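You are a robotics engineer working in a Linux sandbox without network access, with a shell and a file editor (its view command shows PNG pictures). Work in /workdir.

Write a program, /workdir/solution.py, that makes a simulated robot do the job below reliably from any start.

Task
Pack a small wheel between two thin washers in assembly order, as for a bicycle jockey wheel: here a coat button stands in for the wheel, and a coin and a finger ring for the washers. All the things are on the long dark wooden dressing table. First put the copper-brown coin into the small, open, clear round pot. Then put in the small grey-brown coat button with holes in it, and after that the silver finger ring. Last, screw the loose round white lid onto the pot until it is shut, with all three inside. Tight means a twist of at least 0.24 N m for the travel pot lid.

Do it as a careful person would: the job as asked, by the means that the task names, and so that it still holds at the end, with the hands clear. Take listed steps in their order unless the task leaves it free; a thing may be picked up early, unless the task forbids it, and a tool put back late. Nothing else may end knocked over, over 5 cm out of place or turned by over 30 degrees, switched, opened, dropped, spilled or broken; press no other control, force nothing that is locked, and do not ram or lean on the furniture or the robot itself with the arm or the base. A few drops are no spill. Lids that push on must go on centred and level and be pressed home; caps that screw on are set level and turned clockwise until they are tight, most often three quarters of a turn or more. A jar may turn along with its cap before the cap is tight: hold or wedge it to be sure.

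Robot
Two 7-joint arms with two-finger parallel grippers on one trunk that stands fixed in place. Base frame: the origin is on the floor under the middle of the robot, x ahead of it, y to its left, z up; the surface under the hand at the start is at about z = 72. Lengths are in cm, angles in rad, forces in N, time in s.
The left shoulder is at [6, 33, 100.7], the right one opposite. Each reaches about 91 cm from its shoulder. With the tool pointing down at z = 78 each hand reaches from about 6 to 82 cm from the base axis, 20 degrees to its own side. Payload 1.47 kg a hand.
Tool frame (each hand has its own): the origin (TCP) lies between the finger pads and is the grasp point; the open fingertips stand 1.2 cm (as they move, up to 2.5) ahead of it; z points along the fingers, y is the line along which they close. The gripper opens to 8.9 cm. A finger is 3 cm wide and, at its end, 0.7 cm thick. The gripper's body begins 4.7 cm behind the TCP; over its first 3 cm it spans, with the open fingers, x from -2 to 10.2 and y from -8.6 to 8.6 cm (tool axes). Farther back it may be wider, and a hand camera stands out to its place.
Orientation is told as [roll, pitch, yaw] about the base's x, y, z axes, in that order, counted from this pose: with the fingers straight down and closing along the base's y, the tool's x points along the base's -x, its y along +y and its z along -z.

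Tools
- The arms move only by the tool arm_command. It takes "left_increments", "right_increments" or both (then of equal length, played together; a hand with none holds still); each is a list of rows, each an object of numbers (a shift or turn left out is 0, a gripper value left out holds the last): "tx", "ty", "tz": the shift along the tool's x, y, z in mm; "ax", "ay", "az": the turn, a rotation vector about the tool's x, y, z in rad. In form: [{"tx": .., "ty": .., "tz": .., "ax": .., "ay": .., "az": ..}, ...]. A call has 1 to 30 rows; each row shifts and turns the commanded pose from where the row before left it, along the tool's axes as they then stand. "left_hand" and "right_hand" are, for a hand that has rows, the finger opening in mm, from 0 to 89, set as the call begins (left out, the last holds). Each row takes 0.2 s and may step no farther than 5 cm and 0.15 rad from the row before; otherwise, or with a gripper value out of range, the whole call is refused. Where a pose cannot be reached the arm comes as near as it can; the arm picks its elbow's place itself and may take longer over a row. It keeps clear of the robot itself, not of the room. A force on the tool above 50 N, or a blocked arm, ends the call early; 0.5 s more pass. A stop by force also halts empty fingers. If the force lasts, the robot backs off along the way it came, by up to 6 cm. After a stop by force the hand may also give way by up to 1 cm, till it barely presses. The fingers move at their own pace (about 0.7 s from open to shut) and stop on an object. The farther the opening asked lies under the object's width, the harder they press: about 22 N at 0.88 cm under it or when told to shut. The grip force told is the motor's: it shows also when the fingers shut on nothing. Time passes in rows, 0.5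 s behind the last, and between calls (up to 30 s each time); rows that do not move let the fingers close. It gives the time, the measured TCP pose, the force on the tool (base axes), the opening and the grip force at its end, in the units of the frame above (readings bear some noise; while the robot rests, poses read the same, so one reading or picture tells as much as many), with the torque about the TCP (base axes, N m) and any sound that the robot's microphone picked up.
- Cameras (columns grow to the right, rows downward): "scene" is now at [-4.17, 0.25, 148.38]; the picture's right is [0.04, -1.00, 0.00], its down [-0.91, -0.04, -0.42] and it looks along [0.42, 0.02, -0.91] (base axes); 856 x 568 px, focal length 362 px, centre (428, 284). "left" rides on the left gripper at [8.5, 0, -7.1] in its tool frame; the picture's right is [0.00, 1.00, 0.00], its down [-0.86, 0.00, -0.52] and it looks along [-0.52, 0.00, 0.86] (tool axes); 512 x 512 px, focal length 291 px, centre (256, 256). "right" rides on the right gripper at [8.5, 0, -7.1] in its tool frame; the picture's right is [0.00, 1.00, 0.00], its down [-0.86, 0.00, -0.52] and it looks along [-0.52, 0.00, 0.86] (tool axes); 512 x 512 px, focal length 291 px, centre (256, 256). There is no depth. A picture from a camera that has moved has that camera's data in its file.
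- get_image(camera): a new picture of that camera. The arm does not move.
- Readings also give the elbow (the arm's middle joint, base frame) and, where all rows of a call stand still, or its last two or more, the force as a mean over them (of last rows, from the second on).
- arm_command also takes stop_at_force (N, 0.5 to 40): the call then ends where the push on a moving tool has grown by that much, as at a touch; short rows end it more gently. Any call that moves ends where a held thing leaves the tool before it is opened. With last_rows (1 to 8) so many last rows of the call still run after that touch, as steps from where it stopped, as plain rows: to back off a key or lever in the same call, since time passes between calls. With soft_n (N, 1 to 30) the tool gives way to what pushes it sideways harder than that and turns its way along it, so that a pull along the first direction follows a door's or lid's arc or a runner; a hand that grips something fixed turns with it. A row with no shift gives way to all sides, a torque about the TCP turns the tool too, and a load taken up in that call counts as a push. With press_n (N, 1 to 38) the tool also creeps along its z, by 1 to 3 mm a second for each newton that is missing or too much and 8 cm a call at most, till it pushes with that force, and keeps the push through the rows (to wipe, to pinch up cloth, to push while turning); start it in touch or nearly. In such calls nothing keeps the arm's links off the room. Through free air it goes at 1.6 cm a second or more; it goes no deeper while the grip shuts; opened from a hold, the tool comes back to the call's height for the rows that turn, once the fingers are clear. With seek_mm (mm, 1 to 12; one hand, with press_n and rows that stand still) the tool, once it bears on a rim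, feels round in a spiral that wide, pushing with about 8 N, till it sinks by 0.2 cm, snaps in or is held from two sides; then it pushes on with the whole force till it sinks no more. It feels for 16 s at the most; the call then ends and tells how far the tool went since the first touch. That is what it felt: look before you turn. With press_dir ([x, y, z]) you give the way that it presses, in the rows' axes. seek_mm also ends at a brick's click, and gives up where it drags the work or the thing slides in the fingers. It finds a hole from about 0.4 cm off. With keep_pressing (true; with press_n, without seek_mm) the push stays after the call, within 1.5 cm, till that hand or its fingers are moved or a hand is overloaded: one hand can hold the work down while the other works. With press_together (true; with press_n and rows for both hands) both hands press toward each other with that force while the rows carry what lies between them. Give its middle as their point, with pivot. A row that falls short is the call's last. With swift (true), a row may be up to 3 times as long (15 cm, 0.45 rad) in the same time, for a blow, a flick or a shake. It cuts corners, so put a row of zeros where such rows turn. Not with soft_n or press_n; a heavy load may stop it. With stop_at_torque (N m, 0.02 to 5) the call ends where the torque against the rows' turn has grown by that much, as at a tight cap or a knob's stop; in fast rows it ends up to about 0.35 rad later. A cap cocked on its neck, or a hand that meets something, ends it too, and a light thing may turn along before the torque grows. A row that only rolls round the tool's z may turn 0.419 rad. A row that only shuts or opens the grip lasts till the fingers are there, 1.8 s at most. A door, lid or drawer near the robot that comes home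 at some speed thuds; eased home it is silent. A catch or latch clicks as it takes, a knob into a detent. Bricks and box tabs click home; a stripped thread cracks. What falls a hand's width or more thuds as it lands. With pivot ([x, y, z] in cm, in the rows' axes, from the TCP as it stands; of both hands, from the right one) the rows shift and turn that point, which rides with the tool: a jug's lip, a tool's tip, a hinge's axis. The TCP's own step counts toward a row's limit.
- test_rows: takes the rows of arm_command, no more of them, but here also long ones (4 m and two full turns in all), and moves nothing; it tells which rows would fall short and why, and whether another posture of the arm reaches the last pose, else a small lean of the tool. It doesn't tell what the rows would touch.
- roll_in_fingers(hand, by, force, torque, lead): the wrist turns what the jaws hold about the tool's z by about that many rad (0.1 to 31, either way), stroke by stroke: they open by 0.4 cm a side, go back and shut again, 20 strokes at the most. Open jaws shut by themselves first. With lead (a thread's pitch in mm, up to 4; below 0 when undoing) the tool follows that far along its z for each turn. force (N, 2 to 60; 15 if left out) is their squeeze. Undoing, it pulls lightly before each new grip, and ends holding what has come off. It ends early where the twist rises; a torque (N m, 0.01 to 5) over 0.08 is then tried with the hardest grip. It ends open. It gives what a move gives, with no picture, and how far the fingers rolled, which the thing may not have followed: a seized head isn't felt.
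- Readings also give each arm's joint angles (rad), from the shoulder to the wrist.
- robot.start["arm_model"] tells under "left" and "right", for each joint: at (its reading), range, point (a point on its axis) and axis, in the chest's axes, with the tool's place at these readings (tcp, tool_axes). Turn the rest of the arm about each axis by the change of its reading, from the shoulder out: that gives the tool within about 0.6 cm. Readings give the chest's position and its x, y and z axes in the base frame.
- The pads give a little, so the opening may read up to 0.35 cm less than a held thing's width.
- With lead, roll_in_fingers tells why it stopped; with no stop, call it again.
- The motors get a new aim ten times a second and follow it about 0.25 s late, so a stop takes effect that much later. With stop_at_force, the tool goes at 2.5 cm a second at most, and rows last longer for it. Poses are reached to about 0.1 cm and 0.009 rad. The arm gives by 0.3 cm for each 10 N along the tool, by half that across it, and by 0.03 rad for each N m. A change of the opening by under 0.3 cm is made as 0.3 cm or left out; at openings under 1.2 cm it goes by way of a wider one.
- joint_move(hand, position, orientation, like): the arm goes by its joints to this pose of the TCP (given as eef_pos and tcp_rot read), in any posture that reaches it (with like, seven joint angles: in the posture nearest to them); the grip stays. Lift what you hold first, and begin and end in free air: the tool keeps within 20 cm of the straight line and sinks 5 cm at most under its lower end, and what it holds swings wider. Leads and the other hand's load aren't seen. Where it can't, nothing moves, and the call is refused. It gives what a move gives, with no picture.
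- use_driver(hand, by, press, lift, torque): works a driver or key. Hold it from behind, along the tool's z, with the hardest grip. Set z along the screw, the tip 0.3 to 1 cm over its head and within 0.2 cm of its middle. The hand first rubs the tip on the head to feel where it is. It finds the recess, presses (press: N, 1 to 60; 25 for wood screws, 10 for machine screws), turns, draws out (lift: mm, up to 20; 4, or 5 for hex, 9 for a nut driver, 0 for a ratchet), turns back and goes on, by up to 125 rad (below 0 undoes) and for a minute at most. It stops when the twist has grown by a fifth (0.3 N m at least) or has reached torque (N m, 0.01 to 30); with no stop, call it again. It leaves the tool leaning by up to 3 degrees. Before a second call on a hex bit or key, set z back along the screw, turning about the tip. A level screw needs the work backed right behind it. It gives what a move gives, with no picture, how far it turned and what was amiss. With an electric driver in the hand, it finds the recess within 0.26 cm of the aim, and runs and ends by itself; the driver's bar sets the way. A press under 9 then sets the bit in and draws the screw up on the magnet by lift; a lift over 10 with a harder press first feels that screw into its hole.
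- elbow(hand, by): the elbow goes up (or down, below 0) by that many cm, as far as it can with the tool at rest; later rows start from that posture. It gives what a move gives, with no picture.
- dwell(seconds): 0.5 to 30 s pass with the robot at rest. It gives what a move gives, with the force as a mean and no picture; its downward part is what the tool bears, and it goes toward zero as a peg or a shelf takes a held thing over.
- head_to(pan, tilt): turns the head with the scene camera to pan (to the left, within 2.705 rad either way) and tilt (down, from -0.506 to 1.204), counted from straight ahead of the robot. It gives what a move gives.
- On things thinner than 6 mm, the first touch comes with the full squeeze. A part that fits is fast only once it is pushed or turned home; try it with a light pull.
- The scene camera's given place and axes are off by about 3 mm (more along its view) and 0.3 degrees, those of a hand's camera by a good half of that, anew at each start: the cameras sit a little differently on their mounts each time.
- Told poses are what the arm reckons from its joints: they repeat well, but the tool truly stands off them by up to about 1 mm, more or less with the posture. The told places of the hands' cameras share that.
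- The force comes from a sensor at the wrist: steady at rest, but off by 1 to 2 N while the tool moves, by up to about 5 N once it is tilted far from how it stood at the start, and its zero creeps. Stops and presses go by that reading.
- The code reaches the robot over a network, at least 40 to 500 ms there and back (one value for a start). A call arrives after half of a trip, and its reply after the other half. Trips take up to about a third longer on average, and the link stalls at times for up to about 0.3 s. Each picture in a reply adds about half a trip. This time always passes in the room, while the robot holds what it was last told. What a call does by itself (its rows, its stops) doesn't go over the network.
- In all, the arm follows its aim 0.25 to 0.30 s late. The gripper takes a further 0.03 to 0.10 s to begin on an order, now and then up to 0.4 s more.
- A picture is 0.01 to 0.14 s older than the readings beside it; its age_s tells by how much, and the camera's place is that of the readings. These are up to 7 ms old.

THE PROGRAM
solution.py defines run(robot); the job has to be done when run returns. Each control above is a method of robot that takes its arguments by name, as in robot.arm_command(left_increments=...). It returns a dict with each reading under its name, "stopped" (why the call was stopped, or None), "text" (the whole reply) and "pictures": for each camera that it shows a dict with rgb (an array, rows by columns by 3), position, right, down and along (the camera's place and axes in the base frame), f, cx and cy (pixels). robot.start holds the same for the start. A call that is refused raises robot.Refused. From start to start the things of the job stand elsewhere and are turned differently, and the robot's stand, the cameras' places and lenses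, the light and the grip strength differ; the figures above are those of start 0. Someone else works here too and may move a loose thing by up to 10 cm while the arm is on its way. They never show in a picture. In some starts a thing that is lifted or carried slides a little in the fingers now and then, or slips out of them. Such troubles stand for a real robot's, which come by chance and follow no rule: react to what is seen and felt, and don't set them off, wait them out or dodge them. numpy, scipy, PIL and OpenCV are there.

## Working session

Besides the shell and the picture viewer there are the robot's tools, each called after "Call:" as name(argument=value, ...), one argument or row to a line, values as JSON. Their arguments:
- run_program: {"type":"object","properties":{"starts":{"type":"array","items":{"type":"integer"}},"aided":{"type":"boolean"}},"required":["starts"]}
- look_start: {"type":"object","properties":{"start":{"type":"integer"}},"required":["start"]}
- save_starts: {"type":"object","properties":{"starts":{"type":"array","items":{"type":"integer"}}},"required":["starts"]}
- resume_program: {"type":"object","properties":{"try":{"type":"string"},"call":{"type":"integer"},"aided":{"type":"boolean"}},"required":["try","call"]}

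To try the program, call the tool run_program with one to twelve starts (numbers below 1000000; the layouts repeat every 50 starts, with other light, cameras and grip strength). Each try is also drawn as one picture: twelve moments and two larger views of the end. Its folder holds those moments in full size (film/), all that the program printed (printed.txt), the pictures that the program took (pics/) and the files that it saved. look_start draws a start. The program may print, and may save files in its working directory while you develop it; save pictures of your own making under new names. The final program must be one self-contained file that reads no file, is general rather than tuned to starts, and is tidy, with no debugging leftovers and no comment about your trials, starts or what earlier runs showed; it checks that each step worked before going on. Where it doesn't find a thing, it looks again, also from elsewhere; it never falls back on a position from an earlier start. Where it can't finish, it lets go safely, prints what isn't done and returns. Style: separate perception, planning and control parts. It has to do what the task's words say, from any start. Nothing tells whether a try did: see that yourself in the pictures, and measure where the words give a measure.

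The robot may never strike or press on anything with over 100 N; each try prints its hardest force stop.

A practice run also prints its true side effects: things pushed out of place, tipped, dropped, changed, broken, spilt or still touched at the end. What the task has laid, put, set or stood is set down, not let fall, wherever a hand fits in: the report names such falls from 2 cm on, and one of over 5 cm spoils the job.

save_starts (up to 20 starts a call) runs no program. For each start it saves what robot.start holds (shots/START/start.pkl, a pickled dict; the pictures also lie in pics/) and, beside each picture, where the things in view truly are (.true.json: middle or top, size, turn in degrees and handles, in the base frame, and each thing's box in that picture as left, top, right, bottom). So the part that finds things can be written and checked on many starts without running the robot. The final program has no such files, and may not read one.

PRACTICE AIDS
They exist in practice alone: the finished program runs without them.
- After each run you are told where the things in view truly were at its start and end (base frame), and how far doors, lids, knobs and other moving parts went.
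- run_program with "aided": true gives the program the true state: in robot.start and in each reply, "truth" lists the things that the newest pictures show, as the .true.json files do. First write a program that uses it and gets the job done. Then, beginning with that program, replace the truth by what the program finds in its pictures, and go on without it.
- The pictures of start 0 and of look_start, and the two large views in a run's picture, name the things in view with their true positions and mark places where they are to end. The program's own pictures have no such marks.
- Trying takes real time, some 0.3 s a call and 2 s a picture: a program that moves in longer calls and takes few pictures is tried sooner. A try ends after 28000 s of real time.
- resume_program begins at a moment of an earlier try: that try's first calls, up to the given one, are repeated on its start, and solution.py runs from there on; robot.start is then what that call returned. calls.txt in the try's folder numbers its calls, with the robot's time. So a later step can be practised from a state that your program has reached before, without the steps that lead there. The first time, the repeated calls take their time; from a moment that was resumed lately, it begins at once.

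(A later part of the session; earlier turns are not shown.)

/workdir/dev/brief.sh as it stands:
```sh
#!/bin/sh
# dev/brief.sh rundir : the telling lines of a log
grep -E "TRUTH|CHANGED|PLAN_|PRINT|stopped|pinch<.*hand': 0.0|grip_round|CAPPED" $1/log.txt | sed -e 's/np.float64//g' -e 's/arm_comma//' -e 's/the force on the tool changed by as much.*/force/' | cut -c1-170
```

Call:
run_program(
  starts=[52,54,55,56,57,61,62,63,64,65],
  aided=true,
)

```text
start 52: the program ran to its end; ended at 332 s after 197 calls; force stops 0; side effects: none; picture: runs/026_start52/film.png
truly, at the start (base frame, cm): coin middle [51.4, 12.4, 72.1], turned 167.0 degrees; travel pot middle [55.4, 5.7, 75.1], turned 71.0 degrees; coat button middle [51.7, -8.1, 72.2], turned -99.0 degrees; finger ring middle [52.0, -22.0, 72.1], turned -90.0 degrees; toner cap middle [73.8, -26.6, 84.4], turned -40.0 degrees; travel pot lid middle [60.0, -13.0, 72.7], turned -90.0 degrees; toner bottle middle [73.8, -26.6, 79.0], turned -40.0 degrees; coral lip tint cap middle [75.0, -18.7, 80.4], turned -78.0 degrees; sun cream tube middle [76.2, -23.1, 77.9], turned 105.0 degrees; eye cream jar lid middle [75.6, -31.3, 76.2], turned -90.0 degrees; violet perfume cap middle [79.0, -26.3, 78.8], turned -40.0 degrees; coral lip tint middle [75.0, -18.7, 75.8], turned -78.0 degrees; baby oil cap middle [82.4, -31.7, 83.7], turned -82.0 degrees; eye cream jar middle [75.6, -31.3, 74.5], turned -90.0 degrees; serum cap middle [80.7, -19.3, 81.0], turned -160.0 degrees; sun cream tube cap middle [76.2, -23.1, 73.3], turned 105.0 degrees
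truly, at the end (base frame, cm): travel pot middle [55.4, 5.7, 75.1], turned 70.0 degrees; toner cap middle [73.8, -26.6, 84.4], turned -40.0 degrees; toner bottle middle [73.8, -26.6, 79.0], turned -40.0 degrees; eye cream jar lid middle [75.6, -31.3, 76.2], turned -90.0 degrees; powder compact lid middle [76.3, -38.7, 73.9], turned to -0.0 degrees (shut 0.0, open 110.0); television power button middle [68.1, -63.0, 75.9], slid to -0.0 (shut 0.0, open 0.2); eye cream jar middle [75.6, -31.3, 74.5], turned -90.0 degrees; powder compact middle [76.4, -38.7, 72.9], turned -90.0 degrees; cloudy pouch middle [75.0, -52.5, 72.6]; sponge middle [75.0, 55.0, 73.6]; sun cream tube middle [76.2, -23.1, 77.9], turned 105.0 degrees; coral lip tint cap middle [75.0, -18.7, 80.4], turned -78.0 degrees; emery board middle [78.2, -43.9, 72.5], turned 0.0 degrees; cotton pad box middle [64.2, -69.9, 77.5], turned -90.0 degrees; violet perfume cap middle [79.0, -26.3, 78.8], turned -40.0 degrees; baby oil cap middle [82.4, -31.7, 83.7], turned -82.0 degrees
truly, parts that move: powder compact lid turns from 0 (shut) to 110 (open) degrees: -0 at the start, -0 to -0 on the way, -0 at the end; television power button slides from 0 (shut) to 2 (open) mm: -0 at the start, -0 to -0 on the way, -0 at the end; top chest drawer slides from 0 (shut) to 328 (open) mm: 0 at the start, 0 to 0 on the way, 0 at the end; channel down button slides from 0 (shut) to 2 (open) mm: -0 at the start, -0 to -0 on the way, -0 at the end; hair dryer switch slides from 0 (shut) to 14 (open) mm: -0 at the start, -0 to -0 on the way, -0 at the end; middle chest drawer slides from 0 (shut) to 328 (open) mm: 0 at the start, 0 to 0 on the way, 0 at the end
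The coin is in the pot.
The button is in the pot.
The ring is in the pot.
The lid is on: it went round by 251 degrees and took 0.39 N m.
The job is done.

start 54: the program ran to its end; ended at 524 s after 307 calls; force stops 0; side effects: none; picture: runs/026_start54/film.png
truly, at the start (base frame, cm): coin middle [50.2, 21.4, 72.1], turned 7.0 degrees; travel pot middle [59.6, 10.3, 75.1], turned -117.0 degrees; coat button middle [53.7, -0.8, 72.2], turned -1.0 degrees; finger ring middle [50.0, -11.2, 72.1], turned 32.0 degrees; toner cap middle [73.8, -16.6, 84.4], turned -40.0 degrees; travel pot lid middle [60.0, -3.0, 72.7], turned -90.0 degrees; coral lip tint cap middle [75.0, -8.7, 80.4], turned -78.0 degrees; toner bottle middle [73.8, -16.6, 79.0], turned -40.0 degrees; sun cream tube middle [76.2, -13.1, 77.9], turned 105.0 degrees; eye cream jar lid middle [75.6, -21.3, 76.2], turned -90.0 degrees; coral lip tint middle [75.0, -8.7, 75.8], turned -78.0 degrees; serum cap middle [80.7, -9.3, 81.0], turned -160.0 degrees; eye cream jar middle [75.6, -21.3, 74.5], turned -90.0 degrees; baby oil cap middle [82.4, -21.7, 83.7], turned -82.0 degrees; sun cream tube cap middle [76.2, -13.1, 73.3], turned 105.0 degrees; violet perfume middle [79.0, -16.3, 75.9], turned -40.0 degrees
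truly, at the end (base frame, cm): travel pot middle [59.6, 10.7, 75.1], turned -115.0 degrees; television power button middle [68.1, -53.0, 75.9], slid to -0.0 (shut 0.0, open 0.2); cotton pad box middle [64.2, -59.9, 77.5], turned -90.0 degrees; baby shoe middle [54.1, -66.2, 77.4]; cloudy pouch middle [75.0, -42.5, 72.6]; travel pot lid middle [59.6, 10.7, 77.8], turned 9.0 degrees; plastic basket middle [51.0, -71.7, 77.4], turned -103.0 degrees; toner cap middle [73.8, -16.6, 84.4], turned -40.0 degrees; powder compact lid middle [76.4, -28.7, 73.9], turned to -0.0 degrees (shut 0.0, open 110.0); powder compact middle [76.4, -28.7, 72.9], turned -90.0 degrees; emery board middle [78.2, -33.9, 72.5], turned 0.0 degrees; eye cream jar lid middle [75.6, -21.3, 76.2], turned -90.0 degrees; toner bottle middle [73.8, -16.6, 79.0], turned -40.0 degrees; eye cream jar middle [75.6, -21.3, 74.5], turned -90.0 degrees; hair dryer middle [85.8, 34.3, 75.4], turned 90.0 degrees; body scrub tube middle [48.8, -78.0, 78.2], turned -171.0 degrees
truly, parts that move: channel down button slides from 0 (shut) to 2 (open) mm: -0 at the start, -0 to -0 on the way, -0 at the end; television power button slides from 0 (shut) to 2 (open) mm: -0 at the start, -0 to -0 on the way, -0 at the end; powder compact lid turns from 0 (shut) to 110 (open) degrees: -0 at the start, -0 to -0 on the way, -0 at the end; top chest drawer slides from 0 (shut) to 328 (open) mm: 0 at the start, 0 to 0 on the way, 0 at the end; hair dryer switch slides from 0 (shut) to 14 (open) mm: -0 at the start, -0 to -0 on the way, -0 at the end; hair mist bottle button slides from 0 (shut) to 5 (open) mm: -0 at the start, -0 to -0 on the way, -0 at the end; middle chest drawer slides from 0 (shut) to 328 (open)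 mm: 0 at the start, 0 to 0 on the way, 0 at the end
The coin is in the pot.
Setback in the step 'put the button into the pot': the pot is no longer under the fingers
Setback in the step 'put the button into the pot': the pot is no longer under the fingers
The button is in the pot.
Setback in the step 'put the ring into the pot': the fingers have missed the ring
Setback in the step 'put the ring into the pot': the ring is 8.0 cm from where it was
The ring is in the pot.
The lid is on: it went round by 250 degrees and took 0.42 N m.
The job is done.

start 55: the program ran to its end; ended at 310 s after 198 calls; force stops 0; side effects: none; picture: runs/026_start55/film.png
truly, at the start (base frame, cm): coin middle [52.0, 13.0, 72.1], turned -90.0 degrees; travel pot middle [48.1, 0.3, 75.1], turned 128.0 degrees; coat button middle [52.4, -11.6, 72.2], turned 52.0 degrees; finger ring middle [51.6, -20.8, 72.1], turned -169.0 degrees; travel pot lid middle [60.0, -13.0, 72.7], turned -90.0 degrees
truly, at the end (base frame, cm): coin middle [47.8, 0.0, 72.5], turned -150.0 degrees; travel pot middle [48.1, 0.4, 75.1], turned 127.0 degrees; toner cap middle [73.8, -26.6, 84.4], turned -40.0 degrees; toner bottle middle [73.8, -26.6, 79.0], turned -40.0 degrees; eye cream jar lid middle [75.6, -31.3, 76.2], turned -90.0 degrees; powder compact lid middle [76.4, -38.7, 73.9], turned to -0.0 degrees (shut 0.0, open 110.0); eye cream jar middle [75.6, -31.3, 74.5], turned -90.0 degrees; television power button middle [68.1, -63.0, 75.9], slid to -0.0 (shut 0.0, open 0.2); powder compact middle [76.4, -38.7, 72.9], turned -90.0 degrees; cloudy pouch middle [75.0, -52.5, 72.6]; sun cream tube middle [76.2, -23.1, 77.9], turned 105.0 degrees; sponge middle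 [75.0, 55.0, 73.6]; coral lip tint cap middle [75.0, -18.7, 80.4], turned -78.0 degrees; emery board middle [78.2, -43.9, 72.5], turned 0.0 degrees; cotton pad box middle [64.2, -69.9, 77.5], turned -90.0 degrees; violet perfume cap middle [79.0, -26.3, 78.8], turned -40.0 degrees
truly, parts that move: powder compact lid turns from 0 (shut) to 110 (open) degrees: -0 at the start, -0 to -0 on the way, -0 at the end; television power button slides from 0 (shut) to 2 (open) mm: -0 at the start, -0 to -0 on the way, -0 at the end; top chest drawer slides from 0 (shut) to 328 (open) mm: 0 at the start, 0 to 0 on the way, 0 at the end; hair dryer switch slides from 0 (shut) to 14 (open) mm: -0 at the start, -0 to -0 on the way, -0 at the end; middle chest drawer slides from 0 (shut) to 328 (open) mm: 0 at the start, 0 to 0 on the way, 0 at the end; hair mist bottle button slides from 0 (shut) to 5 (open) mm: -0 at the start, -0 to -0 on the way, -0 at the end
The coin is in the pot.
The button is in the pot.
The ring is in the pot.
The lid is on: it went round by 250 degrees and took 0.40 N m.
The job is done.

start 56: the program ran to its end; ended at 284 s after 223 calls; force stops 0; side effects: none; picture: runs/026_start56/film.png
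truly, at the start (base frame, cm): coin middle [51.3, 17.2, 72.1], turned -57.0 degrees; travel pot middle [53.3, 0.1, 75.1], turned -3.0 degrees; coat button middle [52.3, -6.9, 72.2], turned -45.0 degrees; finger ring middle [52.7, -19.0, 72.1], turned 77.0 degrees; travel pot lid middle [60.0, -8.0, 72.7], turned -90.0 degrees; toner cap middle [73.8, -21.6, 84.4], turned -40.0 degrees; coral lip tint cap middle [75.0, -13.7, 80.4], turned -78.0 degrees; toner bottle middle [73.8, -21.6, 79.0], turned -40.0 degrees; sun cream tube middle [76.2, -18.1, 77.9], turned 105.0 degrees; powder brush middle [72.3, 3.3, 73.2], turned -32.0 degrees; coral lip tint middle [75.0, -13.7, 75.8], turned -78.0 degrees; eye cream jar lid middle [75.6, -26.3, 76.2], turned -90.0 degrees; serum cap middle [80.7, -14.3, 81.0], turned -160.0 degrees; violet perfume cap middle [79.0, -21.3, 78.8], turned -40.0 degrees; sun cream tube cap middle [76.2, -18.1, 73.3], turned 105.0 degrees; eye cream jar middle [75.6, -26.3, 74.5], turned -90.0 degrees
truly, at the end (base frame, cm): coin middle [53.3, 0.1, 72.5], turned -103.0 degrees; travel pot middle [53.3, 0.1, 75.1], turned -3.0 degrees; television power button middle [68.1, -58.0, 75.9], slid to -0.0 (shut 0.0, open 0.2); toner cap middle [73.8, -21.6, 84.4], turned -40.0 degrees; cotton pad box middle [64.2, -64.9, 77.5], turned -90.0 degrees; cloudy pouch middle [75.0, -47.5, 72.6]; powder compact lid middle [76.3, -33.7, 73.9], turned to -0.0 degrees (shut 0.0, open 110.0); eye cream jar lid middle [75.6, -26.3, 76.2], turned -90.0 degrees; toner bottle middle [73.8, -21.6, 79.0], turned -40.0 degrees; powder compact middle [76.4, -33.7, 72.9], turned -90.0 degrees; eye cream jar middle [75.6, -26.3, 74.5], turned -90.0 degrees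; channel down button middle [77.5, 48.5, 73.7], slid to -0.0 (shut 0.0, open 0.2); emery board middle [78.2, -38.9, 72.5], turned 0.0 degrees; television remote middle [79.5, 48.5, 72.8], turned -90.0 degrees; baby oil cap middle [82.4, -26.7, 83.7], turned -82.0 degrees; sponge middle [75.0, 60.0, 73.6]
truly, parts that move: channel down button slides from 0 (shut) to 2 (open) mm: -0 at the start, -0 to -0 on the way, -0 at the end; channel up button slides from 0 (shut) to 2 (open) mm: -0 at the start, -0 to -0 on the way, -0 at the end; powder compact lid turns from 0 (shut) to 110 (open) degrees: -0 at the start, -0 to -0 on the way, -0 at the end; top chest drawer slides from 0 (shut) to 328 (open) mm: 0 at the start, 0 to 0 on the way, 0 at the end; standby button slides from 0 (shut) to 2 (open) mm: -0 at the start, -0 to -0 on the way, -0 at the end; hair mist bottle button slides from 0 (shut) to 5 (open) mm: -0 at the start, -0 to -0 on the way, -0 at the end; middle chest drawer slides from 0 (shut) to 328 (open) mm: 0 at the start, 0 to 0 on the way, 0 at the end; television power button slides from 0 (shut) to 2 (open) mm: -0 at the start, -0 to -0 on the way, -0 at the end
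The coin is in the pot.
Setback in the step 'put the button into the pot': the right arm did not arrive (stopped in row 8 (right hand): the held thing left the tool)
The button is in the pot.
The ring is in the pot.
The lid is on: it went round by 250 degrees and took 0.40 N m.
The job is done.

start 57: the program ran to its end; ended at 358 s after 262 calls; force stops 0; side effects: none; picture: runs/026_start57/film.png
truly, at the start (base frame, cm): coin middle [53.8, 19.6, 72.1], turned -153.0 degrees; travel pot middle [54.2, 28.0, 75.1], turned -53.0 degrees; coat button middle [50.2, -6.4, 72.2], turned 76.0 degrees; finger ring middle [52.0, -17.0, 72.1], turned -90.0 degrees; travel pot lid middle [60.0, -8.0, 72.7], turned -90.0 degrees; toner cap middle [73.8, -21.6, 84.4], turned -40.0 degrees; coral lip tint cap middle [75.0, -13.7, 80.4], turned -78.0 degrees; toner bottle middle [73.8, -21.6, 79.0], turned -40.0 degrees; sun cream tube middle [76.2, -18.1, 77.9], turned 105.0 degrees; coral lip tint middle [75.0, -13.7, 75.8], turned -78.0 degrees; serum cap middle [80.7, -14.3, 81.0], turned -160.0 degrees; violet perfume cap middle [79.0, -21.3, 78.8], turned -40.0 degrees; powder brush middle [72.3, 3.3, 73.2], turned -32.0 degrees; eye cream jar lid middle [75.6, -26.3, 76.2], turned -90.0 degrees
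truly, at the end (base frame, cm): coin middle [53.3, 28.0, 72.5], turned -105.0 degrees; travel pot middle [54.2, 27.8, 75.1], turned -52.0 degrees; travel pot lid middle [54.2, 27.8, 77.8], turned 9.0 degrees; television power button middle [68.1, -58.0, 75.9], slid to -0.0 (shut 0.0, open 0.2); toner cap middle [73.8, -21.6, 84.4], turned -40.0 degrees; cotton pad box middle [64.2, -64.9, 77.5], turned -90.0 degrees; cloudy pouch middle [75.0, -47.5, 72.6]; powder compact lid middle [76.3, -33.7, 73.9], turned to -0.0 degrees (shut 0.0, open 110.0); eye cream jar lid middle [75.6, -26.3, 76.2], turned -90.0 degrees; toner bottle middle [73.8, -21.6, 79.0], turned -40.0 degrees; powder compact middle [76.4, -33.7, 72.9], turned -90.0 degrees; eye cream jar middle [75.6, -26.3, 74.5], turned -90.0 degrees; channel down button middle [77.5, 48.5, 73.7], slid to -0.0 (shut 0.0, open 0.2); emery board middle [78.2, -38.9, 72.5], turned 0.0 degrees; baby oil cap middle [82.4, -26.7, 83.7], turned -82.0 degrees; television remote middle [79.5, 48.5, 72.8], turned -90.0 degrees
truly, parts that move: standby button slides from 0 (shut) to 2 (open) mm: -0 at the start, -0 to -0 on the way, -0 at the end; television power button slides from 0 (shut) to 2 (open) mm: -0 at the start, -0 to -0 on the way, -0 at the end; powder compact lid turns from 0 (shut) to 110 (open) degrees: -0 at the start, -0 to -0 on the way, -0 at the end; top chest drawer slides from 0 (shut) to 328 (open) mm: 0 at the start, 0 to 0 on the way, 0 at the end; channel down button slides from 0 (shut) to 2 (open) mm: -0 at the start, -0 to -0 on the way, -0 at the end; hair dryer switch slides from 0 (shut) to 14 (open) mm: -0 at the start, -0 to -0 on the way, -0 at the end; channel up button slides from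 0 (shut) to 2 (open) mm: -0 at the start, -0 to -0 on the way, -0 at the end; middle chest drawer slides from 0 (shut) to 328 (open) mm: 0 at the start, 0 to 0 on the way, 0 at the end
The coin is in the pot.
The button is in the pot.
Setback in the step 'put the ring into the pot': the left arm did not arrive (stopped in row 11 (left hand): the held thing left the tool)
Setback in the step 'put the ring into the pot': the left arm did not arrive (stopped in row 8 (left hand): the held thing left the tool)
The ring is in the pot.
The lid is on: it went round by 250 degrees and took 0.39 N m.
The job is done.

start 61: the program ran to its end; ended at 393 s after 233 calls; force stops 0; side effects: none; picture: runs/026_start61/film.png
truly, at the start (base frame, cm): coin middle [46.4, 19.3, 72.1], turned 88.0 degrees; travel pot middle [60.5, 10.8, 75.1], turned -20.0 degrees; coat button middle [45.0, -3.5, 72.2], turned -148.0 degrees; finger ring middle [46.5, -18.8, 72.1], turned -67.0 degrees; travel pot lid middle [55.0, -8.0, 72.7], turned -90.0 degrees; toner cap middle [68.8, -21.6, 84.4], turned -40.0 degrees; coral lip tint cap middle [70.0, -13.7, 80.4], turned -78.0 degrees; toner bottle middle [68.8, -21.6, 79.0], turned -40.0 degrees; sun cream tube middle [71.2, -18.1, 77.9], turned 105.0 degrees; coral lip tint middle [70.0, -13.7, 75.8], turned -78.0 degrees; serum cap middle [75.7, -14.3, 81.0], turned -160.0 degrees; violet perfume cap middle [74.0, -21.3, 78.8], turned -40.0 degrees; powder brush middle [67.3, 3.3, 73.2], turned -32.0 degrees; eye cream jar lid middle [70.6, -26.3, 76.2], turned -90.0 degrees; sun cream tube cap middle [71.2, -18.1, 73.3], turned 105.0 degrees; baby oil cap middle [77.4, -26.7, 83.7], turned -82.0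 degrees
truly, at the end (base frame, cm): coin middle [60.4, 10.9, 72.5], turned -42.0 degrees; travel pot middle [60.5, 10.8, 75.1], turned -23.0 degrees; television power button middle [63.1, -58.0, 75.9], slid to -0.0 (shut 0.0, open 0.2); toner cap middle [68.8, -21.6, 84.4], turned -40.0 degrees; cotton pad box middle [59.2, -64.9, 77.5], turned -90.0 degrees; powder compact lid middle [71.3, -33.7, 73.9], turned to -0.0 degrees (shut 0.0, open 110.0); cloudy pouch middle [70.0, -47.5, 72.6]; eye cream jar lid middle [70.6, -26.3, 76.2], turned -90.0 degrees; powder compact middle [71.4, -33.7, 72.9], turned -90.0 degrees; toner bottle middle [68.8, -21.6, 79.0], turned -40.0 degrees; eye cream jar middle [70.6, -26.3, 74.5], turned -90.0 degrees; emery board middle [73.2, -38.9, 72.5], turned 0.0 degrees; baby oil cap middle [77.4, -26.7, 83.7], turned -82.0 degrees; travel pot lid middle [60.5, 10.8, 77.8], turned 1.0 degrees; television remote middle [74.5, 48.5, 72.8], turned -90.0 degrees; violet perfume cap middle [74.0, -21.3, 78.8], turned -40.0 degrees
truly, parts that move: channel down button slides from 0 (shut) to 2 (open) mm: -0 at the start, -0 to -0 on the way, -0 at the end; powder compact lid turns from 0 (shut) to 110 (open) degrees: -0 at the start, -0 to -0 on the way, -0 at the end; hair dryer switch slides from 0 (shut) to 14 (open) mm: -0 at the start, -0 to -0 on the way, -0 at the end; top chest drawer slides from 0 (shut) to 328 (open) mm: 0 at the start, 0 to 0 on the way, 0 at the end; television power button slides from 0 (shut) to 2 (open) mm: -0 at the start, -0 to -0 on the way, -0 at the end
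The coin is in the pot.
The button is in the pot.
Setback in the step 'put the ring into the pot': the left arm did not arrive (stopped in row 6 (left hand): the held thing left the tool)
The ring is in the pot.
The lid is on: it went round by 251 degrees and took 0.40 N m.
The job is done.

start 62: the program ran to its end; ended at 314 s after 204 calls; force stops 0; side effects: none; picture: runs/026_start62/film.png
truly, at the start (base frame, cm): coin middle [56.4, 21.4, 72.1], turned 128.0 degrees; travel pot middle [65.9, 12.3, 75.1], turned 26.0 degrees; coat button middle [58.9, 1.2, 72.2], turned -75.0 degrees; finger ring middle [57.0, -12.0, 72.1], turned -90.0 degrees; travel pot lid middle [65.0, -3.0, 72.7], turned -90.0 degrees; toner cap middle [78.8, -16.6, 84.4], turned -40.0 degrees; toner bottle middle [78.8, -16.6, 79.0], turned -40.0 degrees; coral lip tint cap middle [80.0, -8.7, 80.4], turned -78.0 degrees
truly, at the end (base frame, cm): coin middle [55.6, 12.1, 72.5], turned -144.0 degrees; travel pot middle [56.3, 12.6, 75.1], turned 23.0 degrees; travel pot lid middle [56.3, 12.6, 77.8], turned 9.0 degrees; baby shoe middle [59.1, -66.2, 77.4]; cotton pad box middle [69.2, -59.9, 77.5], turned -90.0 degrees; television power button middle [73.1, -53.0, 75.9], slid to -0.0 (shut 0.0, open 0.2); plastic basket middle [56.0, -71.7, 77.4], turned -103.0 degrees; cloudy pouch middle [80.0, -42.5, 72.6]; toner cap middle [78.8, -16.6, 84.4], turned -40.0 degrees; powder compact lid middle [81.4, -28.7, 73.9], turned to -0.0 degrees (shut 0.0, open 110.0); body scrub tube middle [53.8, -78.0, 78.2], turned -171.0 degrees; eye cream jar lid middle [80.6, -21.3, 76.2], turned -90.0 degrees; emery board middle [83.2, -33.9, 72.5], turned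 0.0 degrees; face mist bottle button middle [58.0, -79.9, 84.8], slid to -0.0 (shut 0.0, open 0.5); face mist bottle cap middle [58.0, -79.9, 84.3], turned 30.0 degrees; toner bottle middle [78.8, -16.6, 79.0], turned -40.0 degrees
truly, parts that move: television power button slides from 0 (shut) to 2 (open) mm: -0 at the start, -0 to -0 on the way, -0 at the end; powder compact lid turns from 0 (shut) to 110 (open) degrees: -0 at the start, -0 to -0 on the way, -0 at the end; top chest drawer slides from 0 (shut) to 328 (open) mm: 0 at the start, 0 to 0 on the way, 0 at the end; face mist bottle button slides from 0 (shut) to 5 (open) mm: -0 at the start, -0 to -0 on the way, -0 at the end; hair dryer switch slides from 0 (shut) to 14 (open) mm: -0 at the start, -0 to -0 on the way, -0 at the end; middle chest drawer slides from 0 (shut) to 328 (open) mm: 0 at the start, 0 to 0 on the way, 0 at the end
Setback in the step 'put the coin into the pot': the pot is not seen where it was
The coin is in the pot.
The button is in the pot.
The ring is in the pot.
The lid is on: it went round by 251 degrees and took 0.40 N m.
The job is done.

start 63: the program ran to its end; ended at 315 s after 203 calls; force stops 0; side effects: none; picture: runs/026_start63/film.png
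truly, at the start (base frame, cm): coin middle [58.0, 19.6, 72.1], turned 129.0 degrees; travel pot middle [67.2, 13.4, 75.1], turned -165.0 degrees; coat button middle [57.2, -4.4, 72.2], turned 143.0 degrees; finger ring middle [57.1, -18.5, 72.1], turned 127.0 degrees; travel pot lid middle [65.0, -8.0, 72.7], turned -90.0 degrees; toner cap middle [78.8, -21.6, 84.4], turned -40.0 degrees
truly, at the end (base frame, cm): coin middle [67.3, 13.1, 72.5], turned 114.0 degrees; travel pot middle [67.5, 12.9, 75.1], turned -169.0 degrees; television power button middle [73.1, -58.0, 75.9], slid to -0.0 (shut 0.0, open 0.2); cotton pad box middle [69.2, -64.9, 77.5], turned -90.0 degrees; travel pot lid middle [67.5, 12.9, 77.8], turned 5.0 degrees; toner cap middle [78.8, -21.6, 84.4], turned -40.0 degrees; cloudy pouch middle [80.0, -47.5, 72.6]; toner bottle middle [78.8, -21.6, 79.0], turned -40.0 degrees; powder compact lid middle [81.3, -33.7, 73.9], turned to -0.0 degrees (shut 0.0, open 110.0); eye cream jar lid middle [80.6, -26.3, 76.2], turned -90.0 degrees; plastic basket middle [56.0, -76.7, 77.4], turned -103.0 degrees; eye cream jar middle [80.6, -26.3, 74.5], turned -90.0 degrees; baby shoe middle [58.2, -77.0, 77.4]; channel down button middle [82.5, 48.5, 73.7], slid to -0.0 (shut 0.0, open 0.2); emery board middle [83.2, -38.9, 72.5], turned 0.0 degrees; sponge middle [80.0, 60.0, 73.6]
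truly, parts that move: television power button slides from 0 (shut) to 2 (open) mm: -0 at the start, -0 to -0 on the way, -0 at the end; powder compact lid turns from 0 (shut) to 110 (open) degrees: -0 at the start, -0 to -0 on the way, -0 at the end; top chest drawer slides from 0 (shut) to 328 (open) mm: 0 at the start, 0 to 0 on the way, 0 at the end; hair dryer switch slides from 0 (shut) to 14 (open) mm: -0 at the start, -0 to -0 on the way, -0 at the end; middle chest drawer slides from 0 (shut) to 328 (open) mm: 0 at the start, 0 to 0 on the way, 0 at the end; hair mist bottle button slides from 0 (shut) to 5 (open) mm: -0 at the start, -0 to -0 on the way, -0 at the end; channel down button slides from 0 (shut) to 2 (open) mm: -0 at the start, -0 to -0 on the way, -0 at the end
The coin is in the pot.
The button is in the pot.
The ring is in the pot.
The lid is on: it went round by 250 degrees and took 0.41 N m.
The job is done.

start 64: the program ran to its end; ended at 326 s after 228 calls; force stops 0; side effects: none; picture: runs/026_start64/film.png
truly, at the start (base frame, cm): coin middle [48.7, 18.6, 72.1], turned 110.0 degrees; travel pot middle [57.2, 12.1, 75.1], turned 12.0 degrees; coat button middle [47.5, -3.2, 72.2], turned -25.0 degrees; finger ring middle [47.0, -17.0, 72.1], turned -90.0 degrees; travel pot lid middle [55.0, -8.0, 72.7], turned -90.0 degrees; toner cap middle [68.8, -21.6, 84.4], turned -40.0 degrees; coral lip tint cap middle [70.0, -13.7, 80.4], turned -78.0 degrees; toner bottle middle [68.8, -21.6, 79.0], turned -40.0 degrees; sun cream tube middle [71.2, -18.1, 77.9], turned 105.0 degrees; coral lip tint middle [70.0, -13.7, 75.8], turned -78.0 degrees; serum cap middle [75.7, -14.3, 81.0], turned -160.0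 degrees; powder brush middle [67.3, 3.3, 73.2], turned -32.0 degrees; violet perfume cap middle [74.0, -21.3, 78.8], turned -40.0 degrees; eye cream jar lid middle [70.6, -26.3, 76.2], turned -90.0 degrees; sun cream tube cap middle [71.2, -18.1, 73.3], turned 105.0 degrees; baby oil cap middle [77.4, -26.7, 83.7], turned -82.0 degrees
truly, at the end (base frame, cm): travel pot middle [57.2, 12.1, 75.1], turned 9.0 degrees; television power button middle [63.1, -58.0, 75.9], slid to -0.0 (shut 0.0, open 0.2); toner cap middle [68.8, -21.6, 84.4], turned -40.0 degrees; cotton pad box middle [59.2, -64.9, 77.5], turned -90.0 degrees; powder compact lid middle [71.3, -33.7, 73.9], turned to -0.0 degrees (shut 0.0, open 110.0); cloudy pouch middle [70.0, -47.5, 72.6]; eye cream jar lid middle [70.6, -26.3, 76.2], turned -90.0 degrees; powder compact middle [71.4, -33.7, 72.9], turned -90.0 degrees; toner bottle middle [68.8, -21.6, 79.0], turned -40.0 degrees; travel pot lid middle [57.2, 12.1, 77.8], turned 8.0 degrees; eye cream jar middle [70.6, -26.3, 74.5], turned -90.0 degrees; emery board middle [73.2, -38.9, 72.5], turned 0.0 degrees; baby oil cap middle [77.4, -26.7, 83.7], turned -82.0 degrees; television remote middle [74.5, 48.5, 72.8], turned -90.0 degrees; violet perfume cap middle [74.0, -21.3, 78.8], turned -40.0 degrees; sponge middle [70.0, 60.0, 73.6]
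truly, parts that move: channel down button slides from 0 (shut) to 2 (open) mm: -0 at the start, -0 to -0 on the way, -0 at the end; television power button slides from 0 (shut) to 2 (open) mm: -0 at the start, -0 to -0 on the way, -0 at the end; powder compact lid turns from 0 (shut) to 110 (open) degrees: -0 at the start, -0 to -0 on the way, -0 at the end; top chest drawer slides from 0 (shut) to 328 (open) mm: 0 at the start, 0 to 0 on the way, 0 at the end; hair dryer switch slides from 0 (shut) to 14 (open) mm: -0 at the start, -0 to -0 on the way, -0 at the end; middle chest drawer slides from 0 (shut) to 328 (open) mm: 0 at the start, 0 to 0 on the way, 0 at the end
The coin is in the pot.
Setback in the step 'put the button into the pot': the left arm did not arrive (stopped in row 4 (left hand): the held thing left the tool)
The button is in the pot.
The ring is in the pot.
The lid is on: it went round by 251 degrees and took 0.40 N m.
The job is done.

start 65: the program ran to its end; ended at 297 s after 208 calls; force stops 0; side effects: none; picture: runs/026_start65/film.png
truly, at the start (base frame, cm): coin middle [51.1, 11.4, 72.1], turned -107.0 degrees; travel pot middle [51.3, 19.5, 75.1], turned 114.0 degrees; coat button middle [53.5, -10.1, 72.2], turned 171.0 degrees; finger ring middle [52.0, -22.0, 72.1], turned -90.0 degrees; travel pot lid middle [60.0, -13.0, 72.7], turned -90.0 degrees; toner cap middle [73.8, -26.6, 84.4], turned -40.0 degrees; coral lip tint cap middle [75.0, -18.7, 80.4], turned -78.0 degrees; toner bottle middle [73.8, -26.6, 79.0], turned -40.0 degrees; sun cream tube middle [76.2, -23.1, 77.9], turned 105.0 degrees; coral lip tint middle [75.0, -18.7, 75.8], turned -78.0 degrees; powder brush middle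 [72.3, -1.7, 73.2], turned -32.0 degrees; serum cap middle [80.7, -19.3, 81.0], turned -160.0 degrees; violet perfume cap middle [79.0, -26.3, 78.8], turned -40.0 degrees; eye cream jar lid middle [75.6, -31.3, 76.2], turned -90.0 degrees; sun cream tube cap middle [76.2, -23.1, 73.3], turned 105.0 degrees
truly, at the end (base frame, cm): travel pot middle [51.1, 19.7, 75.1], turned 112.0 degrees; travel pot lid middle [51.1, 19.7, 77.8], turned 5.0 degrees; toner cap middle [73.8, -26.6, 84.4], turned -40.0 degrees; toner bottle middle [73.8, -26.6, 79.0], turned -40.0 degrees; eye cream jar lid middle [75.6, -31.3, 76.2], turned -90.0 degrees; powder compact lid middle [76.3, -38.7, 73.9], turned to -0.0 degrees (shut 0.0, open 110.0); eye cream jar middle [75.6, -31.3, 74.5], turned -90.0 degrees; television power button middle [68.1, -63.0, 75.9], slid to -0.0 (shut 0.0, open 0.2); powder compact middle [76.4, -38.7, 72.9], turned -90.0 degrees; channel down button middle [77.5, 43.5, 73.7], slid to -0.0 (shut 0.0, open 0.2); cloudy pouch middle [75.0, -52.5, 72.6]; sun cream tube middle [76.2, -23.1, 77.9], turned 105.0 degrees; sponge middle [75.0, 55.0, 73.6]; coral lip tint cap middle [75.0, -18.7, 80.4], turned -78.0 degrees; emery board middle [78.2, -43.9, 72.5], turned 0.0 degrees; cotton pad box middle [64.2, -69.9, 77.5], turned -90.0 degrees
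truly, parts that move: channel down button slides from 0 (shut) to 2 (open) mm: -0 at the start, -0 to -0 on the way, -0 at the end; powder compact lid turns from 0 (shut) to 110 (open) degrees: -0 at the start, -0 to -0 on the way, -0 at the end; television power button slides from 0 (shut) to 2 (open) mm: -0 at the start, -0 to -0 on the way, -0 at the end; top chest drawer slides from 0 (shut) to 328 (open) mm: 0 at the start, 0 to 0 on the way, 0 at the end; hair dryer switch slides from 0 (shut) to 14 (open) mm: -0 at the start, -0 to -0 on the way, -0 at the end; middle chest drawer slides from 0 (shut) to 328 (open) mm: 0 at the start, 0 to 0 on the way, 0 at the end; hair mist bottle button slides from 0 (shut) to 5 (open) mm: -0 at the start, -0 to -0 on the way, -0 at the end; channel up button slides from 0 (shut) to 2 (open) mm: -0 at the start, -0 to -0 on the way, -0 at the end
The coin is in the pot.
The button is in the pot.
The ring is in the pot.
The lid is on: it went round by 249 degrees and took 0.41 N m.
The job is done.
```

```bash
cd /workdir; ./dev/brief.sh runs/026_start54 | head -50; grep -n "drop_in" runs/026_start54/log.txt | grep -E "get_image" ; grep -n "PIC.*drop_in" runs/026_start54/log.txt
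```

```text
    PLAN_PINCH ('left', (2.8745968081634756), (8.795825423888704))
53 pinch<_pinch2 l  10 {'stop_at_force': 2} [49.51, 21.57, 74.81] g3.2 F[-0.2, 0.5, 0.1] M-0.05 stopped in row 8 (left hand): force
56 pinch<_pinch2 l  1 {'left_hand': 0.0} [49.51, 21.57, 74.82] g2.43 F[-0.4, 0.3, 2.6] M-0.04  
   TRUTH coin [50.2, 21.4, 72.1] -> [55.0, 13.6, 72.8] tilt 0
   TRUTH coin [55.0, 13.5, 72.9] -> [59.6, 10.4, 79.0] tilt 1
   TRUTH coin [59.7, 10.4, 78.5] -> [60.2, 10.7, 72.5] tilt 0
    CHANGED_AREA 5.77
PRINT The coin is in the pot.
    PLAN_PINCH ('left', (2.5252646932004974), (2.021744486233692))
97 pinch<_pinch2 l  10 {'stop_at_force': 2} [53.12, -0.4, 74.81] g2.56 F[-0.1, 0.3, 0.3] M-0.04 stopped in row 8 (left hand): force
100 pinch<_pinch2 l  1 {'left_hand': 0.0} [53.11, -0.41, 74.81] g1.79 F[-0.5, 0.7, 2.8] M-0.05  
   TRUTH button [53.7, -0.8, 72.2] -> [54.3, 8.0, 72.9] tilt 0
   TRUTH button [54.3, 8.1, 72.9] -> [59.6, 10.3, 79.1] tilt 0
PRINT Setback in the step 'put the button into the pot': the pot is no longer under the fingers
   TRUTH button [59.5, 10.3, 78.6] -> [54.3, 8.0, 79.4] tilt 0
116 set_down<withdraw l  16 {'stop_at_force': 2} [53.68, 7.82, 74.86] g1.79 F[0.3, 0.5, 0.5] M-0.04 stopped in row 10 (left hand): force
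    CHANGED_AREA 0.0
    PLAN_PINCH ('left', (3.4644112360860735), (1.321460259129016))
159 pinch<_pinch2 l  10 {'stop_at_force': 2} [53.62, 7.77, 74.82] g2.56 F[0.2, 0.5, 0.8] M-0.04 stopped in row 8 (left hand): force
162 pinch<_pinch2 l  1 {'left_hand': 0.0} [53.6, 7.87, 74.82] g1.76 F[-1.0, 1.1, 4.3] M-0.04  
   TRUTH button [54.2, 8.1, 72.9] -> [59.6, 10.4, 79.2] tilt 0
PRINT Setback in the step 'put the button into the pot': the pot is no longer under the fingers
   TRUTH button [59.5, 10.3, 78.6] -> [54.3, 8.2, 79.4] tilt 0
178 set_down<withdraw l  16 {'stop_at_force': 2} [53.63, 7.86, 74.82] g1.76 F[-0.1, 0.3, 0.3] M-0.05 stopped in row 11 (left hand): force
    CHANGED_AREA 0.0
    PLAN_PINCH ('right', (-2.6366950643537796), (1.2107504348195306))
225 pinch<_pinch2 r  10 {'stop_at_force': 2} [53.66, 8.03, 74.76] g2.59 F[0.8, -0.4, 0.0] M0.05 stopped in row 8 (right hand): force
228 pinch<_pinch2 r  1 {'right_hand': 0.0} [53.63, 7.99, 74.77] g1.79 F[0.6, -0.4, 2.6] M0.06  
   TRUTH button [54.2, 8.2, 72.2] -> [54.3, 7.4, 73.0] tilt 0
   TRUTH button [54.3, 7.5, 73.0] -> [59.3, 10.0, 79.2] tilt 0
   TRUTH button [59.4, 10.0, 78.7] -> [60.4, 10.9, 72.8] tilt 180
    CHANGED_AREA 2.79
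PRINT The button is in the pot.
    PLAN_PINCH ('left', (2.354496571835778), (7.3511475111287226))
   TRUTH ring [50.0, -11.2, 72.1] -> [57.2, -14.7, 72.1] tilt 0
271 pinch<_pinch2 l  10 {'stop_at_force': 2} [48.87, -11.38, 74.83] g1.25 F[0.4, 0.5, 0.6] M-0.08 stopped in row 9 (left hand): force
273 pinch<_pinch2 l  1 {'left_hand': 0.0} [48.86, -11.35, 74.76] g0.0 F[0.2, 0.9, 2.2] M-0.08  
PRINT Setback in the step 'put the ring into the pot': the fingers have missed the ring
    PLAN_PINCH ('left', (1.9547812335608206), (6.171217514866191))
PRINT Setback in the step 'put the ring into the pot': the ring is 8.0 cm from where it was
    PLAN_PINCH ('right', (-2.799288214699409), (8.189061719513195))
310 pinch<_pinch2 r  10 {'stop_at_force': 2} [57.0, -15.86, 74.74] g1.25 F[1.0, -0.5, -0.4] M0.07 stopped in row 8 (right hand): force
313 pinch<_pinch2 r  1 {'right_hand': 0.0} [56.95, -15.9, 74.69] g0.29 F[0.3, -1.2, 2.6] M0.06  
   TRUTH ring [57.3, -15.1, 72.1] -> [56.9, 5.2, 74.6] tilt 0
   TRUTH ring [56.9, 5.1, 74.5] -> [59.4, 9.9, 79.3] tilt 0
   TRUTH ring [59.5, 9.9, 78.8] -> [58.3, 10.2, 72.5] tilt 180
    CHANGED_AREA 2.27
PRINT The ring is in the pot.
    PLAN_HOLD ('left', (-1.2122896933274931), array([59.19263959,  9.16828322]))
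    PLAN_HOLD ('left', (-1.2122896933274931), array([59.19263959,  9.16828322]))
75:58 drop_in<deliver l get_image   [54.41, 13.97, 75.52] g2.43 F[-0.5, 0.4, -0.3] M-0.01  
81:63 drop_in<deliver l get_image   [59.01, 10.74, 81.3] g2.4 F[0.2, 0.4, -0.5] M-0.06  
148:103 drop_in<deliver l get_image   [53.68, 7.77, 75.54] g1.79 F[-0.9, 0.1, 0.6] M-0.04  
154:107 drop_in<deliver l get_image   [58.97, 9.98, 81.3] g1.79 F[0.0, 0.7, 0.5] M-0.08  
230:164 drop_in<deliver l get_image   [53.55, 7.83, 75.63] g1.76 F[0.1, 0.3, -0.1] M-0.03  
236:168 drop_in<deliver l get_image   [58.86, 10.07, 81.28] g1.76 F[0.4, 0.8, 0.1] M-0.06  
314:229 drop_in<deliver r get_image   [53.76, 7.2, 75.64] g1.79 F[0.6, -0.3, -0.4] M0.04  
320:233 drop_in<deliver r get_image   [58.76, 9.78, 81.29] g1.79 F[0.8, -0.4, -0.5] M0.07  
427:317 drop_in<deliver r get_image   [57.14, 4.39, 77.1] g0.29 F[0.0, -0.5, -1.0] M0.03  
433:321 drop_in<deliver r get_image   [59.75, 9.13, 81.28] g0.29 F[0.1, -0.6, -1.1] M0.03  
76:   PIC v07_drop_in-deliver-pack
82:   PIC v08_drop_in-deliver-pack
149:   PIC v15_drop_in-deliver-pack
155:   PIC v16_drop_in-deliver-pack
231:   PIC v24_drop_in-deliver-pack
237:   PIC v25_drop_in-deliver-pack
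315:   PIC v33_drop_in-deliver-pack
321:   PIC v34_drop_in-deliver-pack
428:   PIC v46_drop_in-deliver-pack
434:   PIC v47_drop_in-deliver-pack
```

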